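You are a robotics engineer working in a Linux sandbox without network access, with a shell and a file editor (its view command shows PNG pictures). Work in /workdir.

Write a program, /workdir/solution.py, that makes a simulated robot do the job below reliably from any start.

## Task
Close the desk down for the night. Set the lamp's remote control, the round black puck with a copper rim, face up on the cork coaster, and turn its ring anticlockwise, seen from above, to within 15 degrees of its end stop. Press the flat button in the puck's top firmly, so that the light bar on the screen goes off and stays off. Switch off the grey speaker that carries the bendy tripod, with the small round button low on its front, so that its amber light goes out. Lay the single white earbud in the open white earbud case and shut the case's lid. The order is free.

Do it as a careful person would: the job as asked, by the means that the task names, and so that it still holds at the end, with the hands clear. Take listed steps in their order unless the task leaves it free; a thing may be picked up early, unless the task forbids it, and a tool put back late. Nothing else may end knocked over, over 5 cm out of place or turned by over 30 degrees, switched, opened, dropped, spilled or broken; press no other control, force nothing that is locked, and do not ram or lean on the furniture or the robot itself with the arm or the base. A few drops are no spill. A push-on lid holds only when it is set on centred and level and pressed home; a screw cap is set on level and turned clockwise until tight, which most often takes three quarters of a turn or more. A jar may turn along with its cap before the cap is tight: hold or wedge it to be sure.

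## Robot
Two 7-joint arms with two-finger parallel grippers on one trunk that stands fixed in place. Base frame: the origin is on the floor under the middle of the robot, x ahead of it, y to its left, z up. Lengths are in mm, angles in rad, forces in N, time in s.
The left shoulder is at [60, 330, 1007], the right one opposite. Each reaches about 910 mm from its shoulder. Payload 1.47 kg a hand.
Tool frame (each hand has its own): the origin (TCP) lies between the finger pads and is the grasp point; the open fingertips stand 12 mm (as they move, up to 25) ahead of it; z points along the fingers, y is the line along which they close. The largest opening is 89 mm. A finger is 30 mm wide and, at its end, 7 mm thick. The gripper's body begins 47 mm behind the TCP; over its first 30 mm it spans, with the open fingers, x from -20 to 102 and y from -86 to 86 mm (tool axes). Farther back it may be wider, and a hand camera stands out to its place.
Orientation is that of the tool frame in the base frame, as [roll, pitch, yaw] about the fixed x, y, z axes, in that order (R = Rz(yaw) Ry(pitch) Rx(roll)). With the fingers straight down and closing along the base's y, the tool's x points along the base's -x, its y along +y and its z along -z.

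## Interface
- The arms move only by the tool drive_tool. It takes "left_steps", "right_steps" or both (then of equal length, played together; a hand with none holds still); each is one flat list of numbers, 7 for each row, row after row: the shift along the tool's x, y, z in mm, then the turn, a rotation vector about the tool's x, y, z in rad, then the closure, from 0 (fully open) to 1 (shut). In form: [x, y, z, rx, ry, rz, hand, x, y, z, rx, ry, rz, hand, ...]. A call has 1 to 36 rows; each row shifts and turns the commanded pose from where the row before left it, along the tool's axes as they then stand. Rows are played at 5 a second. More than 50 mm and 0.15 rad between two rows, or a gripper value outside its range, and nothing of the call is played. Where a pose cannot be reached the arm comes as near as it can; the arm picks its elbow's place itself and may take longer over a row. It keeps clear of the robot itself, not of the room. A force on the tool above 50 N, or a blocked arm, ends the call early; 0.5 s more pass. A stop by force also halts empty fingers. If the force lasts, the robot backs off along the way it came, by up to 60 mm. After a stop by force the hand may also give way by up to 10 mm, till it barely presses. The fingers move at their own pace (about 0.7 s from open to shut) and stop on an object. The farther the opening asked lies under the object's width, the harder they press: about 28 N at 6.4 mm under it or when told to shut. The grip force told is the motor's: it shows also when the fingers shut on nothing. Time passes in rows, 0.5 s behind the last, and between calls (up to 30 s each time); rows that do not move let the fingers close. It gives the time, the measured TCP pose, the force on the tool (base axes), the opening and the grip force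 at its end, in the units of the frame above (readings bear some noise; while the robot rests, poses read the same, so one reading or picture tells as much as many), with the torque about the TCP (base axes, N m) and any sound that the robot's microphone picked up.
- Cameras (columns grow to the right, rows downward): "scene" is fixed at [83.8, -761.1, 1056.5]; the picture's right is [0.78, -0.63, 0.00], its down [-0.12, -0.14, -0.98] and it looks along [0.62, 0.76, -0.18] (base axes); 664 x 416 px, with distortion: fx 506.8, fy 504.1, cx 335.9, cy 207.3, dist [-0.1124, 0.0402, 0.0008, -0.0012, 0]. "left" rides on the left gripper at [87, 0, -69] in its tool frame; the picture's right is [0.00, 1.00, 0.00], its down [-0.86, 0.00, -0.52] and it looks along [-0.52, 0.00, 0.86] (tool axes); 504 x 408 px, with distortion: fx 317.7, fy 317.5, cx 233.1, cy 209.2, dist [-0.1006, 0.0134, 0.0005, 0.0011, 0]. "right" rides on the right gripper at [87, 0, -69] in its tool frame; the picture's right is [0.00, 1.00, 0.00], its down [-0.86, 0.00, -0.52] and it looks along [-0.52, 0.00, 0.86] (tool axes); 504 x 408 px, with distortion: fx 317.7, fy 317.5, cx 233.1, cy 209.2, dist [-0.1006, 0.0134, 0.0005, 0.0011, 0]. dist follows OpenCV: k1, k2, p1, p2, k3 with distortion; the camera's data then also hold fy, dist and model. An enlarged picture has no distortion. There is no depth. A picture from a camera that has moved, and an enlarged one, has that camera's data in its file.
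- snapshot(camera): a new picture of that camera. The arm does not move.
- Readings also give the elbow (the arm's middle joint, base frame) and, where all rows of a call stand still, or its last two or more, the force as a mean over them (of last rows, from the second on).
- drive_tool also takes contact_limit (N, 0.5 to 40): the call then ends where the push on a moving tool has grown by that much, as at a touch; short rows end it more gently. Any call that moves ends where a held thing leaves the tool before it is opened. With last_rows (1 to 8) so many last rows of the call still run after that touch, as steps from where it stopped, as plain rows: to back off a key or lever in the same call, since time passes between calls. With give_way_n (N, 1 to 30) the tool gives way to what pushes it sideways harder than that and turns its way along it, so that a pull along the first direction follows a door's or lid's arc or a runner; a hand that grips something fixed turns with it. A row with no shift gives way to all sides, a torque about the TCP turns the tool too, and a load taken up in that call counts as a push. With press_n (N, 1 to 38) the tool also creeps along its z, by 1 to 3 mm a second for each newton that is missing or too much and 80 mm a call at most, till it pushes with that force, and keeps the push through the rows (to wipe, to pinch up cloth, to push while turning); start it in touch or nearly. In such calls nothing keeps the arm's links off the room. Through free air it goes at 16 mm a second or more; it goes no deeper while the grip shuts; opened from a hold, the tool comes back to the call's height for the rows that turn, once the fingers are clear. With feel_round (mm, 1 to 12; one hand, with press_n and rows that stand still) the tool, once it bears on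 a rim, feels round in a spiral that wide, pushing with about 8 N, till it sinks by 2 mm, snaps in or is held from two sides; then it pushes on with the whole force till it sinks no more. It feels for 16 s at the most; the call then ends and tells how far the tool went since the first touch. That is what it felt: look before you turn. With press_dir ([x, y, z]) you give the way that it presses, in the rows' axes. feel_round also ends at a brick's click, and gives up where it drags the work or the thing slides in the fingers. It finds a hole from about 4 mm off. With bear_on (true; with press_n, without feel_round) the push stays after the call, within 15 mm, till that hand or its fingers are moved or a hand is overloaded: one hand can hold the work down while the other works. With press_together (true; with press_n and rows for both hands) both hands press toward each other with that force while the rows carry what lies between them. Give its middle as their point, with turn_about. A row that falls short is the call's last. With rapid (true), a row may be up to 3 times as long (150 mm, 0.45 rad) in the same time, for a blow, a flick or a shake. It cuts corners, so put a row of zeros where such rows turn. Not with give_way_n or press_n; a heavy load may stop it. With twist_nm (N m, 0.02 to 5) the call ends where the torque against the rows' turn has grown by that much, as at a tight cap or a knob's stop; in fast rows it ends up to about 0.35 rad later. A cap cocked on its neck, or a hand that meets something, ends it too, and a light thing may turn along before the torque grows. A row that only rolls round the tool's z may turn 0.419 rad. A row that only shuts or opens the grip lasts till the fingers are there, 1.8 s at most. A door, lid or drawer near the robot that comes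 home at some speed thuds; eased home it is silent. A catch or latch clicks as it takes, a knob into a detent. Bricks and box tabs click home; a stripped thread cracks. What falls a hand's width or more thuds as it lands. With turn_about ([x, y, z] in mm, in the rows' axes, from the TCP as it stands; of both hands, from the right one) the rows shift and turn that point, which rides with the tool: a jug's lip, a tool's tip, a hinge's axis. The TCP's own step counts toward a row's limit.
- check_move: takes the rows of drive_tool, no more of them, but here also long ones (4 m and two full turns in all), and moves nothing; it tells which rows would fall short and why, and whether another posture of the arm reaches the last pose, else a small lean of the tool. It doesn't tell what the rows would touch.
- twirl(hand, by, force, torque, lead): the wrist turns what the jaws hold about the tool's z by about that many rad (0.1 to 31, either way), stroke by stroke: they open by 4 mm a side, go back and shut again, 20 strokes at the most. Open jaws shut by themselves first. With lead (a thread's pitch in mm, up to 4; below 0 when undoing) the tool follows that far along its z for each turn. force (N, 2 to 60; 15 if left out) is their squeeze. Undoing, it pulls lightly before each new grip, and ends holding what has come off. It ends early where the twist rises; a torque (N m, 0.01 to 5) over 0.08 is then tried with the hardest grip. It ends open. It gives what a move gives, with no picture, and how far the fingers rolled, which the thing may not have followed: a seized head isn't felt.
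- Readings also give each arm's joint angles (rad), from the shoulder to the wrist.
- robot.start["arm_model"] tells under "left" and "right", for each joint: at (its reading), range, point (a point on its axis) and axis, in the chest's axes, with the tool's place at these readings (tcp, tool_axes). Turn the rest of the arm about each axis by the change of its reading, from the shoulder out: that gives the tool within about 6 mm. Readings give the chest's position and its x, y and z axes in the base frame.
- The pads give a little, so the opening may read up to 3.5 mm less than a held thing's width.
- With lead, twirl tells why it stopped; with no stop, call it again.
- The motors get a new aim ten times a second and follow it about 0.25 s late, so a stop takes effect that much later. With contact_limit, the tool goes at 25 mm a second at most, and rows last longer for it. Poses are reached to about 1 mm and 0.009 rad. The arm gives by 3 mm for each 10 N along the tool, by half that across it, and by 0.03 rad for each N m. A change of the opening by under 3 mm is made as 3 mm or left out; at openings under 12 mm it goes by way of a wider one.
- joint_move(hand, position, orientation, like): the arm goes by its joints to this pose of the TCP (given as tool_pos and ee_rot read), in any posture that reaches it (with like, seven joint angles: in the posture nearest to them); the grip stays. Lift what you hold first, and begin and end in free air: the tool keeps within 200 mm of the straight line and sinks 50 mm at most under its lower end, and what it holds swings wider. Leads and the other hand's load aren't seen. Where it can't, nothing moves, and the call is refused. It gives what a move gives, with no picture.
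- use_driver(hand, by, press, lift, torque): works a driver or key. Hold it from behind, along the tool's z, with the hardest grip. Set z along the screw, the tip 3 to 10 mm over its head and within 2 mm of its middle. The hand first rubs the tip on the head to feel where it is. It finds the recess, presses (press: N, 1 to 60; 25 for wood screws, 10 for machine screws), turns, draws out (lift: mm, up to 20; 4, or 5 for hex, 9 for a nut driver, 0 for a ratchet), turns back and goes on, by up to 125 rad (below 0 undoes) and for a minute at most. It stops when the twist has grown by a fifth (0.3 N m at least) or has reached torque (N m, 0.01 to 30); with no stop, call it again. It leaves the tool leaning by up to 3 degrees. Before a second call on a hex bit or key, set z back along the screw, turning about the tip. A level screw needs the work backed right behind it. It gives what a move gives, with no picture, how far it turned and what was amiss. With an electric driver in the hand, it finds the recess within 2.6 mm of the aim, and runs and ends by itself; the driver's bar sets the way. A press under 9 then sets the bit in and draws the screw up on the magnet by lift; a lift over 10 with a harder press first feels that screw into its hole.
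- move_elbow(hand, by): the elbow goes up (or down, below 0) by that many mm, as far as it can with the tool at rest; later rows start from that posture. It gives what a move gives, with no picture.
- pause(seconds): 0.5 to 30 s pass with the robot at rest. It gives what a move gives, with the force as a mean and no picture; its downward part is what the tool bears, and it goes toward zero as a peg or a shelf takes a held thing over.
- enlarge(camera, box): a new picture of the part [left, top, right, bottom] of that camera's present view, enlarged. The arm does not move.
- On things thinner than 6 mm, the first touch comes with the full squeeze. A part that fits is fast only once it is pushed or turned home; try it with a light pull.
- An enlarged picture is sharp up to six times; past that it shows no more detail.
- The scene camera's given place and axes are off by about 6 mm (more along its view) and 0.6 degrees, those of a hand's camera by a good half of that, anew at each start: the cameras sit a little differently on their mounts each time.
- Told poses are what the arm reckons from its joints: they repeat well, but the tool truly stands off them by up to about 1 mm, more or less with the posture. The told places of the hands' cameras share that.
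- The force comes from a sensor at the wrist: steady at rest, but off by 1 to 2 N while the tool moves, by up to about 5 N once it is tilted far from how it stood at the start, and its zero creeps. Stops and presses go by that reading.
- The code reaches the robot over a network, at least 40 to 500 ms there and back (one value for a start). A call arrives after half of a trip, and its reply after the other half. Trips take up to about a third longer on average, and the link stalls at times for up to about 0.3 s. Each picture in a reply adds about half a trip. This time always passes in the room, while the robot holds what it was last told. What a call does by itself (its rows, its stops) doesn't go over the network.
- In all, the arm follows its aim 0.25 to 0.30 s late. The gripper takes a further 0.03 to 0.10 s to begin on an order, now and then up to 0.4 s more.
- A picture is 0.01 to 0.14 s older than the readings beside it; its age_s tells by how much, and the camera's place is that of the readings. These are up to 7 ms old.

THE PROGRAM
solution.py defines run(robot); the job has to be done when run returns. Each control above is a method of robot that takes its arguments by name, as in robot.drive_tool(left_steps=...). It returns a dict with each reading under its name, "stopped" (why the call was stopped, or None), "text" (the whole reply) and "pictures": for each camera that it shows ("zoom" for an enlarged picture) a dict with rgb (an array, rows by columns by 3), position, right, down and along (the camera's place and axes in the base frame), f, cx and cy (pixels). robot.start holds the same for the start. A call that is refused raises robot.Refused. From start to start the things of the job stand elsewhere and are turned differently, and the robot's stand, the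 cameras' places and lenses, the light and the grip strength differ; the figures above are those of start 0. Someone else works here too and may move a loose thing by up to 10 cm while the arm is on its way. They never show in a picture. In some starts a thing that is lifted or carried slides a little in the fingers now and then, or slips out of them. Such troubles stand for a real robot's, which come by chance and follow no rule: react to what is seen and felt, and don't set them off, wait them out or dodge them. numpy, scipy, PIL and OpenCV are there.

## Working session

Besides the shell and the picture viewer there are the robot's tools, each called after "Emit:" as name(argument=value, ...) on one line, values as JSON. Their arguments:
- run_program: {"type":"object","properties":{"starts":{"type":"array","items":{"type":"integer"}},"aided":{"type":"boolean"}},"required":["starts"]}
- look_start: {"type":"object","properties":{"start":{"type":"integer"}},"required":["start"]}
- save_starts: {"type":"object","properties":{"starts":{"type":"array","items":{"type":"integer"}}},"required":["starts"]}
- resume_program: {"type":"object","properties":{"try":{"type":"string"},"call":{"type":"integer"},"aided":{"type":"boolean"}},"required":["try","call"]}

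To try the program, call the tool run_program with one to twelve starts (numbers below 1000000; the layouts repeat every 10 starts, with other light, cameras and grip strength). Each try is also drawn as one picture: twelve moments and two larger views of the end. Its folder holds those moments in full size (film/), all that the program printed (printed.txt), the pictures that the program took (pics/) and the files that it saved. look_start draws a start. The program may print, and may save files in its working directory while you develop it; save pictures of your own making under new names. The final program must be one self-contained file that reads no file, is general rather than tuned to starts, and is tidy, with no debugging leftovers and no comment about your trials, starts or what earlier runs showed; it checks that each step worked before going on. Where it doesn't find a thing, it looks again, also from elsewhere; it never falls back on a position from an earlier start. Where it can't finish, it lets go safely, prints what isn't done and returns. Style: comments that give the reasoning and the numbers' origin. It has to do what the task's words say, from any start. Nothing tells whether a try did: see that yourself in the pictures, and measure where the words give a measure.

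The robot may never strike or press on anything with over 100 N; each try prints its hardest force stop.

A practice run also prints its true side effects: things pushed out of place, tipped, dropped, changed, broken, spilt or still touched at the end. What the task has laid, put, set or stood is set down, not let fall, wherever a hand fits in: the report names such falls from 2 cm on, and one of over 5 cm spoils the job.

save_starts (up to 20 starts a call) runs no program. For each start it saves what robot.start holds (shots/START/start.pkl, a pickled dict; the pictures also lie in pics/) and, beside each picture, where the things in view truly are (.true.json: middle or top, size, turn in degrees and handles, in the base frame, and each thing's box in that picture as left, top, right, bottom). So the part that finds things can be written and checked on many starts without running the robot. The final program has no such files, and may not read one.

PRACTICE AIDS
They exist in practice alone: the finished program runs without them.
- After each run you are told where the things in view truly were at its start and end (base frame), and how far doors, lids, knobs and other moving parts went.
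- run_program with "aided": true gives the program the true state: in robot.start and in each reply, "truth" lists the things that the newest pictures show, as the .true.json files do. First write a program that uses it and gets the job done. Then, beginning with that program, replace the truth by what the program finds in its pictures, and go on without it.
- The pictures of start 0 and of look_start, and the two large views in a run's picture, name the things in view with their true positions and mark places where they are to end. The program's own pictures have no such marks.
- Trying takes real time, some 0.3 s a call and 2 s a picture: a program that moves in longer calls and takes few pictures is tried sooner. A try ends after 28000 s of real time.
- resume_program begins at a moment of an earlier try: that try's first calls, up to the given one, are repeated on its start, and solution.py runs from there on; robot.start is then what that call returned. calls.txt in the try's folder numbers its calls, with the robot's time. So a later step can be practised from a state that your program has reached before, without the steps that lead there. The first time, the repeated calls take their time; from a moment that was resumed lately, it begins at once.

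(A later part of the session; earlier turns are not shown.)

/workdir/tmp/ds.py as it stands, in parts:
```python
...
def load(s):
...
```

```bash
cd /workdir && sed -n 301,600p tmp/src/40_job.py
```

```text
        self.take(bud, 4, 20)                   # the stem is 5.6 mm thick and the ball 14 to 16
        self.carry(route)
        self.confirm(case, faintly_shows(hand.look(), case))
        self.set_down(RELEASE_WIDTH)

    def plan_pinch(self, bud):
        """Where and how to take the earbud by its ball. Best is square to the stem and in
        the middle of the fingers; near the lid or the puck the hand turns or shifts aside.
        Costs here and below are in mm of room given up."""
        obstacles, choices = self.obstacles(CASE, PUCK), []
        ball = bud.place([-BALL_OFFSET, 0, 0])
        for turn, end, shift, opening in itertools.product(
                (0, -15, 15, -30, 30), (0, 180), (4, 8, 0, -4, -8), (30, 24)):
            if opening < 30 and abs(turn) > 15:
                continue                        # a finger would come down on the stem
            position = ball + shift * unit(bud.yaw + turn * DEG) + UP * tip_reach(opening)
            heading = bud.yaw + (turn + end) * DEG
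            room = finger_room(obstacles, position, heading, opening)
            if room > 0 and self.fits(position, heading):
                cost = (-min(room, 6) + abs(turn) / 25 + abs(shift - 4) / 6 + (opening < 30)
                        + abs(self.hand.roll(position, heading)) / 10)
                choices.append((cost, (position, heading, opening)))
        return cheapest(choices, 'there is no room for the fingers round the earbud')

    def plan_release(self, case, ahead):
        """The hand's pose in the tray, for an earbud whose middle is `ahead` mm along the
        heading. The fingers have to clear the lid, and should pass inside the rim."""
        lid = case.solids()[1]
        rim = case.place(rounded_box(TRAY_HALF - 2.5, TRAY_HEIGHT))
        choices = []
        for turn, slack in itertools.product(range(0, 360, 10), (0, -1.5, 1.5, -3, 3)):
            heading = case.yaw + turn * DEG
            position = (case.position + (slack - ahead) * unit(heading)
                        + UP * (4 + tip_reach(RELEASE_WIDTH)))
            room = finger_room(lid, position, heading, RELEASE_WIDTH)
            if room > 2 and self.fits(position, heading):
                snug = np.clip(finger_room(rim, position, heading, RELEASE_WIDTH), -3, 2)
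                cost = (-min(room, 6) - snug + abs(slack) / 3
                        + abs(self.hand.roll(position, heading)) / 5)
                choices.append((cost, (position, heading)))
        return cheapest(choices, 'there is no room for the fingers in the case')

    def plan_route(self, start, heading, goal, goal_heading):
        """Poses for carrying the earbud low and over the desk, so that a slip is only a short
        fall: the shortest way round case and puck by two corners, with the wrist turned
        between them. If there is none, the way leads over them."""
        hand, obstacles = self.hand, self.obstacles(CASE, PUCK)
        # 22 mm up, the earbud passes over the cable, the keyboard and the tray's rim.
        start, goal = (at_height(p, self.mat + 22 + tip_reach(BALL_WIDTH)) for p in (start, goal))
        first, last = hand.roll(start, heading), hand.roll(goal, goal_heading)

        def leg(a, b, roll_a, roll_b):
            count = int(max(np.linalg.norm(b - a) / 8, abs(roll_b - roll_a) / (7 * DEG))) + 2
            for position, roll in zip(np.linspace(a, b, count), np.linspace(roll_a, roll_b, count)):
                yield position, hand.bearing(position) + np.pi + roll

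        def room(position, heading):
            """Round the fingers, round the hand and to the desk's edges, up to what is enough."""
            return np.minimum([finger_room(obstacles, position, heading, BALL_WIDTH),
                               self.headroom(position, hand_axes(heading)),
                               *(position[:2] - self.corner)], [6, 14, 30, 30])

        def corners(end, heading, roll):
            """Places from which a straight leg reaches this end, nowhere tighter than it."""
            needed = room(end, heading) - 1
            around = [end] + [end + p for r in (25, 50, 75, 100) for p in circle(r, count=16)]
            return [corner for corner in around
                    if all(np.all(room(*pose) > needed) for pose in leg(end, corner, roll, roll))]

        needed = np.minimum(room(start, heading), room(goal, goal_heading)) - 1
        ways = itertools.product(corners(start, heading, first), corners(goal, goal_heading, last))
        for a, b in sorted(ways, key=lambda w: gap(start, w[0]) + gap(*w) + gap(w[1], goal)):
            if all(np.all(room(*pose) > needed) for pose in leg(a, b, first, last)):
                break
        else:
            a, b = (at_height(p, self.mat + HOVER_HEIGHT) for p in (start, goal))
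        return [(position, hand_axes(heading)) for position, heading in (
            *leg(start, a, first, first), *leg(a, b, first, last), *leg(b, goal, last, last))]

    def shut_lid(self, case):
        """Push the lid over from behind with the shut fingers, along its arc."""
        hand = self.hand
        # The fingertips' leading edge runs 34 mm from the hinge, well inside the lid's
        # 44 mm, and starts 9 mm behind the open lid. Magnets take the last 15 degrees.
        arc = [[-25, 0, 34]] + [34 * np.array([np.cos(a), 0, np.sin(a)])
                                for a in np.linspace(90, 30, 7) * DEG]
        edge = case.place(HINGE + arc) + UP * tip_reach(0)
        choices = []
        for turn in np.arange(0, 360, 15) * DEG:
            # The shut fingertips make a block of 30 by 14 mm; best is a flat side ahead.
            path = edge - (15 * abs(np.cos(turn)) + 7 * abs(np.sin(turn))) * unit(case.yaw)
            if all(self.fits(p, case.yaw + turn) for p in path[[0, -1]]):
                cost = abs(np.sin(2 * turn)) + abs(hand.roll(path[0], case.yaw + turn)) / 10
                choices.append((cost, (path, hand_axes(case.yaw + turn))))
        path, axes = cheapest(choices, 'there is no room for the hand behind the lid')
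        self.hover(path[0], axes, FULL_WIDTH, case)
        hand.open_to(0)
        self.lower(path[0])
        hand.clicked = False
        hand.follow([(p, axes) for p in path[1:]], 3)
        touched = hand.feel(path[-1] - UP * 14, 3, 1.5)
        top = hand.position[2] - tip_reach(0) - case.position[2]
        debug('lid', hand.clicked, touched, top)
        self.lid_down = hand.clicked or (touched and top < TRAY_HEIGHT + LID_THICKNESS + 2)

    # -- the speaker

    def switch_speaker_off(self):
        hand = self.hand
        # Nearly level, and turned 30 degrees to the left of the speaker's depth.
        bearing = self.speaker.yaw + 30 * DEG
        axes = hand_axes(bearing + np.pi, 80 * DEG, bearing)
        self.travel(self.speaker.position - 140 * axes[:, 2], axes)
        hand.open_to(BRACE_WIDTH)
        view = hand.look_closer(hand.look(), self.speaker.place([5, 50, 10]), 85)
        speaker = fit([view, *self.speaker_views], self.speaker, (4.0, 2.0, 1.0), in_depth=True)
        debug('speaker', speaker, speaker_lit(view, speaker))
        if speaker.score < SURE:
            hand.swing(*SPEAKER_LOOKOUTS[0])
            self.find_speaker(hand.look())
            raise Hitch('the speaker was not where it had been')
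        self.speaker, self.speaker_views = speaker, []
        if not speaker_lit(view, speaker):
            return True
        self.press_speaker(axes)
        return False

    def press_speaker(self, axes):
        """The speaker, top-heavy with its tripod, rocks back sooner than its button gives. So
        the right finger steadies it by its side wall, 31 mm from the button, while the edge
        of the left finger presses."""
        hand, speaker = self.hand, self.speaker
        inward, left = unit(speaker.yaw), unit(speaker.yaw + np.pi / 2)
        edge = axes @ [11, np.sign(axes[:, 1] @ left) * BRACE_WIDTH / 2, tip_reach(BRACE_WIDTH)]
        ready = speaker.position - edge - 5 * inward - 8 * left
        hand.move(ready - 35 * inward, axes)

        def steps(count, deeper, leftward):
            hand.play([np.r_[axes.T @ (deeper * inward + leftward * left), 0, 0, 0]] * count)

        try:
            if hand.feel(ready, 2.5, 3) or not hand.feel(ready + 16 * left, 1.5, 1):
                raise Hitch("the fingers missed the speaker's corner")
            debug('braced', (hand.position + edge - speaker.position) @ np.c_[inward, left, UP])
            hand.clicked = False
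            # Step by step to the click: 5 mm of gap, 2 of travel and 4 for what may be off.
            # The slight drift to the left keeps the finger on the wall.
            for k in range(9):
                steps(1, 1.2, 0.15)
                if hand.clicked or hand.stopped:
                    break
            debug('pressed', k, hand.clicked)
            steps(3, -3, 0.3)
        finally:
            steps(6, -6, -2)

    # -- the lamp

    def ring_pose(self, place, heading, lean):
        """The pose in which the fingertips hold the ring alone, 3 mm above the puck's base.
        A leaning hand holds it near the fingertips' lower corner."""
        axes = hand_axes(heading, lean, heading + np.pi)
        tips = np.array([-16 * np.sin(lean), 0, tip_reach(2 * PUCK_RADIUS)])
        return place + UP * (RING_FOOT + 3) - axes @ tips, axes

    def grip_ring(self, puck, heading, lean):
        position, axes = self.ring_pose(puck.position, heading, lean)
        self.hover(position, axes, FULL_WIDTH, puck)
        self.lower(position)
        self.take(puck, 2 * PUCK_RADIUS - 5, 2 * PUCK_RADIUS + 5)

    def set_puck_on_coaster(self):
        hand = self.hand
        puck = self.locate(PUCK)
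        coaster = self.locate(COASTER, hidden=[puck.place(PUCK_BODY)])
        # The coaster's radius is 13.5 mm larger than the puck's, so this is well within it.
        if gap(puck.position, coaster.position) < 8:
            return True
        farther = max(puck.position, coaster.position, key=hand.lean)
        lean, obstacles, choices = hand.lean(farther), self.obstacles(CASE, SHUT_CASE), []
        for heading in hand.bearing(farther) + np.arange(0, 360, 15) * DEG:
            roll = abs(hand.roll(farther, heading))
            grip, _ = self.ring_pose(puck.position, heading, lean)
            if (self.fits(grip, heading) and self.fits(coaster.position, heading)
                    and (roll < OUTWARD or not lean)):
                room = finger_room(obstacles, grip, heading, FULL_WIDTH)
                choices.append((roll - min(room, 8), heading))
        heading = cheapest(choices, 'there is no room for the hand at the puck')
        self.grip_ring(puck, heading, lean)
        # 26 mm up, the puck passes over the coaster, the keyboard and the shut case.
        self.carry([self.ring_pose(at_height(found.position, self.mat + 26), heading, lean)
                    for found in (puck, coaster)])
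        self.set_down(FULL_WIDTH)
        return False

    def turn_ring(self):
        hand = self.hand
        puck = self.locate(PUCK)
        travel = ring_travel(self.close_up, puck)
        debug('ring travel', travel and travel / DEG)
        if travel is None:
            raise Hitch("the puck's face does not show")
        # Both ends of the half turn look alike, so it takes a turn to be sure of the stop.
        # 6 of the 15 degrees allowed leave the rest for the error of the reading.
        if self.ring_turned and travel < 6 * DEG:
            return True
        # The stop cannot be felt: beyond it the light puck just turns along.
        turn, lean = max(travel, 15 * DEG) + 4 * DEG, hand.lean(puck.position)
        if lean:
            turn = min(turn, 2 * OUTWARD)
        self.grip_ring(puck, hand.bearing(puck.position) + np.pi - turn / 2, lean)
        rows, upward = int(turn / (7 * DEG)) + 1, hand.axes.T @ UP
        # The push keeps the base from turning along before the stop.
        hand.play([np.r_[0, 0, 0, upward * turn / rows]] * rows + [np.zeros(6)] * 2,
                  press_n=6, press_dir=(-upward).tolist(),
                  turn_about=(hand.axes.T @ at_height(puck.position - hand.position, 0)).tolist())
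        hand.open_to(FULL_WIDTH)
        self.ring_turned = True
        return False

    def switch_lamp_off(self):
        """The button toggles, and a dimmed bar hardly lights the desk. So a press is judged
        by the bar's own strip: over 100 pixels of it go dark in the watcher's picture."""
        hand = self.hand
        debug('streak', self.lit_bar and dark_streak(self.lit_bar, self.watcher.look()))
        if self.lit_bar and dark_streak(self.lit_bar, self.watcher.look()) > 50:
            return True
        puck = self.locate(PUCK)
        # The shut fingers are as broad as the button, so the tilted hand's edge presses.
        touch = puck.position + UP * (PUCK_HEIGHT + 1) - LOOK_DOWN @ [-15, 0, tip_reach(0)]
        self.hover(touch, LOOK_DOWN, FULL_WIDTH, puck)
        hand.open_to(0)
        self.lit_bar = self.watcher.look()
        self.lower(touch + UP * 6)
        # 10 N is a firm press with a finger.
        hand.clicked = False
        hand.feel(touch - UP * 12, 10, 1.2)
        debug('button', hand.clicked, hand.position - touch)
        self.get_clear()
        # It has to stay off, so the look comes only after a while.
        self.robot.pause(seconds=5)
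        return False


def debug(*items):
    def short(x):
        if isinstance(x, Found):
            return f'[{x.shape.name} {np.round(x.position, 1)} {x.yaw / DEG:.0f} s={x.score:.2f}]'
        return np.round(x, 2) if isinstance(x, (np.ndarray, float)) else x
    with open('debug.txt', 'a') as f:
        print(*map(short, items), file=f)


def run(robot):
    job = Job(robot)
    reason = job.see_through(job.survey)
    if reason:
        print(f'Nothing is done: {reason}.')
        return
    # The lamp comes last, so that the rest is done in its light.
    earbud = [('the earbud in its shut case', job.put_earbud_away)]
    others = [('the speaker off', job.switch_speaker_off),
              ('the puck on the coaster', job.set_puck_on_coaster),
              ('the ring at its stop', job.turn_ring),
              ('the light bar off', job.switch_lamp_off)]
    undone = {}
    # A second round checks that what could be undone since still holds.
    for name, step in earbud + others + others + [('the hand clear', job.stand_back)]:
        undone[name] = undone.get(name) or job.see_through(step)
    for name, reason in undone.items():
        if reason:
            print(f'Not done: {name} ({reason}).')
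    if not any(undone.values()):
        print('The desk is closed down.')
```

```bash
cd /workdir && cat tmp/harness.py tmp/scen1.py tmp/ed.py tmp/rp.py tmp/build.sh tmp/final.py; ls runs | tail -30
```

```text
# ======== practice harness (never part of the solution) ========
Base = Job


class Job(Base):
    def survey(self):
        Base.survey(self)
        p = self.known['puck'].position
        self.todo = dict(next(v for k, v in SCEN.items() if gap(k, p) < 7))
        self.busy = False
        debug('SCENARIO', self.todo)
        return True

    def shove(self, name, d):
        hand, d = self.hand, np.array([*d, 0.0])
        debug('>>> moving', name, d)
        keep = dict(self.known)
        if name == 'earbud':
            bud = self.known[name]
            grip, h, o = self.plan_pinch(bud)
            Base.hover(self, grip, hand_axes(h), o, bud)
            self.lower(grip + UP * 10); hand.feel(grip - UP * 8, 2.5, 1.5); hand.follow([(hand.position + UP * 1.5, hand.axes)])
            self.take(bud, 4, 20)
            Base.carry(self, [(grip + UP * 20, hand.axes), (grip + d + UP * 20, hand.axes)]); self.set_down(30)
        elif name == 'puck':
            puck = self.known[name]; h = hand.bearing(puck.position) + np.pi
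            g, ax = self.ring_pose(puck.position, h, 0)
            Base.hover(self, g, ax, FULL_WIDTH, puck); self.lower(g); self.take(puck, 60, 80)
            Base.carry(self, [(g + UP * 12, ax), (g + d + UP * 12, ax)]); self.set_down(FULL_WIDTH)
        elif name == 'earbud case':
            case = self.known[name]
            g = case.place([4, 0, 4]) + UP * tip_reach(57)
            h = min((case.yaw, case.yaw + np.pi), key=lambda h: abs(hand.roll(g, h)))
            self.travel(at_height(g, self.mat + 95), hand_axes(h)); hand.open_to(80); self.lower(g); hand.open_to(52)
            hand.follow([(g + UP * 9, hand.axes), (g + d + UP * 9, hand.axes)], 10); self.set_down(75)
        else:
            c = self.known[name]; u = d / np.linalg.norm(d); b = hand.bearing(c.position)
            ax = hand_axes(np.arctan2(u[1], u[0]) + np.pi)
            if abs(hand.roll(c.position, np.arctan2(u[1], u[0]) + np.pi)) > 2: ax = hand_axes(np.arctan2(u[1], u[0]))
            g = c.position - u * 70 + UP * (tip_reach(20) + 2)
            self.travel(at_height(g, self.mat + 95), ax); hand.open_to(20); self.lower(g)
            hand.follow([(g + d + u * 5, ax), (g + d, ax)], 6)
        self.load = None; self.known = keep
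        self.get_clear()

    def hover(self, position, axes, opening, over):
        key = 'at ' + over.shape.name
        if self.todo.get(key):
            for name, d in self.todo.pop(key):
                self.shove(name, d)
        Base.hover(self, position, axes, opening, over)

    def carry(self, poses):
        key = 'slip ' + self.load.shape.name
        if key not in self.todo:
            return Base.carry(self, poses)
        hand, share, follow = self.hand, self.todo.pop(key), self.hand.follow

        def dropping(poses, *a, **k):
            hand.follow = follow
            if len(poses) == 2:
                poses = [poses[0], (poses[0][0] + share * (poses[1][0] - poses[0][0]), poses[1][1])]
            else:
                poses = poses[:int(len(poses) * share)]
            follow(poses, *a, **k)
            debug('>>> slip', hand.position)
            hand.open_to(hand.width + 10); hand.open_to(0); hand.stopped = 'left the tool'
        hand.follow = dropping
        Base.carry(self, poses)

    def plan_release(self, case, ahead):
        return Base.plan_release(self, case, ahead + self.todo.pop('slide', 0) * np.sign(ahead))


SCEN = {
 (661, -82): {'at earbud': [('earbud', (20, -88))], 'slip earbud': 0.3, 'at puck': [('puck', (-15, -70))], 'slip puck': 0.72},
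 (549, -165): {'at earbud': [('earbud', (30, 70))], 'slide': -9},
 (597, -123): {'at earbud': [('earbud case', (45, -10))], 'slip earbud': 0.97},
 (643, -187): {'at puck': [('coaster', (35, 45))], 'slide': -12},
}
def edit(name,*pairs):
    p='/workdir/tmp/src/'+name; s=open(p).read()
    for a,b in pairs:
        assert s.count(a)==1,(s.count(a),a)
        s=s.replace(a,b)
    open(p,'w').write(s)
"""offline replay helpers for debug runs"""
import re,glob,json,os,numpy as np
from PIL import Image
import sol
from sol import *
def pic(f):
    p=json.load(open(f[:-4]+'.json')); p['rgb']=np.array(Image.open(f).convert('RGB')); return p
def pose_of(p):
    al,dn,rt=(np.array(p[x]) for x in('along','down','right'))
    R=np.c_[-0.516*al-0.8565*dn,rt,0.8565*al-0.516*dn]; return np.array(p['position'])-R@[87,0,-69],R
def view(f,m,w=88.8):
    p=pic(f)
    if 'zoom' in f: return View(p,m)
    pos,R=pose_of(p)
    return View(p,m,[pos+s@R.T for s in finger_solids(w)])
def num(f): return int(os.path.basename(f)[:3])
def rights(d): return [f for f in sorted(glob.glob(d+'/pics/*_right.png')) if num(f)>0]
def zooms(d): return sorted(glob.glob(d+'/pics/*_zoom.png'))
def mount(d):
    f='/workdir/tmp/mnt_'+os.path.basename(d)+'.npy'
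    if os.path.exists(f): return np.load(f)
    m,_=calibrate([view(f,np.zeros(6)) for f in rights(d)[:8]]); np.save(f,m); return m
def founds(d,prefix,shape):
    out=[]
    for l in open(glob.glob(d+'/**/debug.txt',recursive=True)[0] if glob.glob(d+'/**/debug.txt',recursive=True) else d+'/printed.txt'):
        k=re.match(re.escape(prefix)+r' \['+shape.name+r' \[([^\]]*)\] (-?\d+) s=(\S+)\]',l)
        if k: out.append(Found(shape,np.array(k[1].split(),float),float(k[2])*DEG,float(k[3])))
    return out
cd /workdir; cat tmp/src/*.py > ${1:-tmp/sol.py}
"""build the solution without the debug lines"""
import re,glob
s=''.join(open(f).read() for f in sorted(glob.glob('/workdir/tmp/src/*.py')))
s=re.sub(r'\ndef debug\(\*items\):.*?\n\n\n','\n',s,flags=re.S)
s=''.join(l for l in s.splitlines(True) if not l.lstrip().startswith('debug('))
s=s.replace('for k in range(9):','for _ in range(9):').replace("        hand.clicked = False\n        hand.feel(touch","        hand.feel(touch")
assert 'debug' not in s
open('/workdir/solution.py','w').write(s)
print(len(s.splitlines()),'lines; long:',[i+1 for i,l in enumerate(s.splitlines()) if len(l)>100])
013_start25
013_start26
013_start27
013_start28
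013_start29
014_start30
015_start31
015_start32
015_start33
015_start34
015_start35
015_start36
015_start37
015_start38
015_start39
016_start1014
016_start23456
016_start300452
016_start4107
016_start523000
016_start68233
016_start7771
016_start845215
016_start91209
016_start999998
017_start1014
018_start42
018_start43
018_start46
018_start49
```

```bash
cd /workdir && ls shots | head -50 | tr '\n' ' '; ls shots/0 shots/0/pics; python3 - <<'E'
import json,glob,numpy as np
from PIL import Image
ims=[]
for s in range(10):
    t=json.load(open(f'shots/{s}/pics/000_scene.true.json'))
    t=t if isinstance(t,list) else t.get('things',t)
    c=[x for x in t if 'case' in x['name']]
    if s==0: print(c)
    b=c[0]['box'] if 'box' in c[0] else c[0]['box_px']
    im=Image.open(f'shots/{s}/pics/000_scene.png').convert('RGB')
    x,y=(b[0]+b[2])//2,(b[1]+b[3])//2
    ims.append(im.crop((x-70,y-50,x+70,y+50)).resize((280,200),Image.LANCZOS))
m=Image.new('RGB',(1400,400))
for i,im in enumerate(ims): m.paste(im,(i%5*280,i//5*200))
m.save('tmp/m.png')
E
```

```text
0 1 10 11 12 13 14 15 16 17 18 19 2 3 4 5 6 7 8 9 shots/0:
pics
start.pkl

shots/0/pics:
000_left.json
000_left.png
000_left.true.json
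000_right.json
000_right.png
000_right.true.json
000_scene.json
000_scene.png
000_scene.true.json
[{'name': 'earbud case', 'centre': [628.0, -354.0, 767.0], 'size': [55.0, 43.0, 14.0], 'yaw': 173.0, 'tilt': 0, 'foot_top_z': [760.0, 773.0], 'box': [433, 302, 475, 325]}, {'name': 'earbud case lid', 'centre': [624.0, -386.0, 795.0], 'handles': [[624.0, -387.0, 816.0]], 'moves': 'turns', 'axis': [0.99, -0.12, 0.0], 'pivot': [625.0, -376.0, 774.0], 'now': 100.0, 'shut_open': [0.0, 105.0], 'box': [453, 285, 487, 318]}]
```

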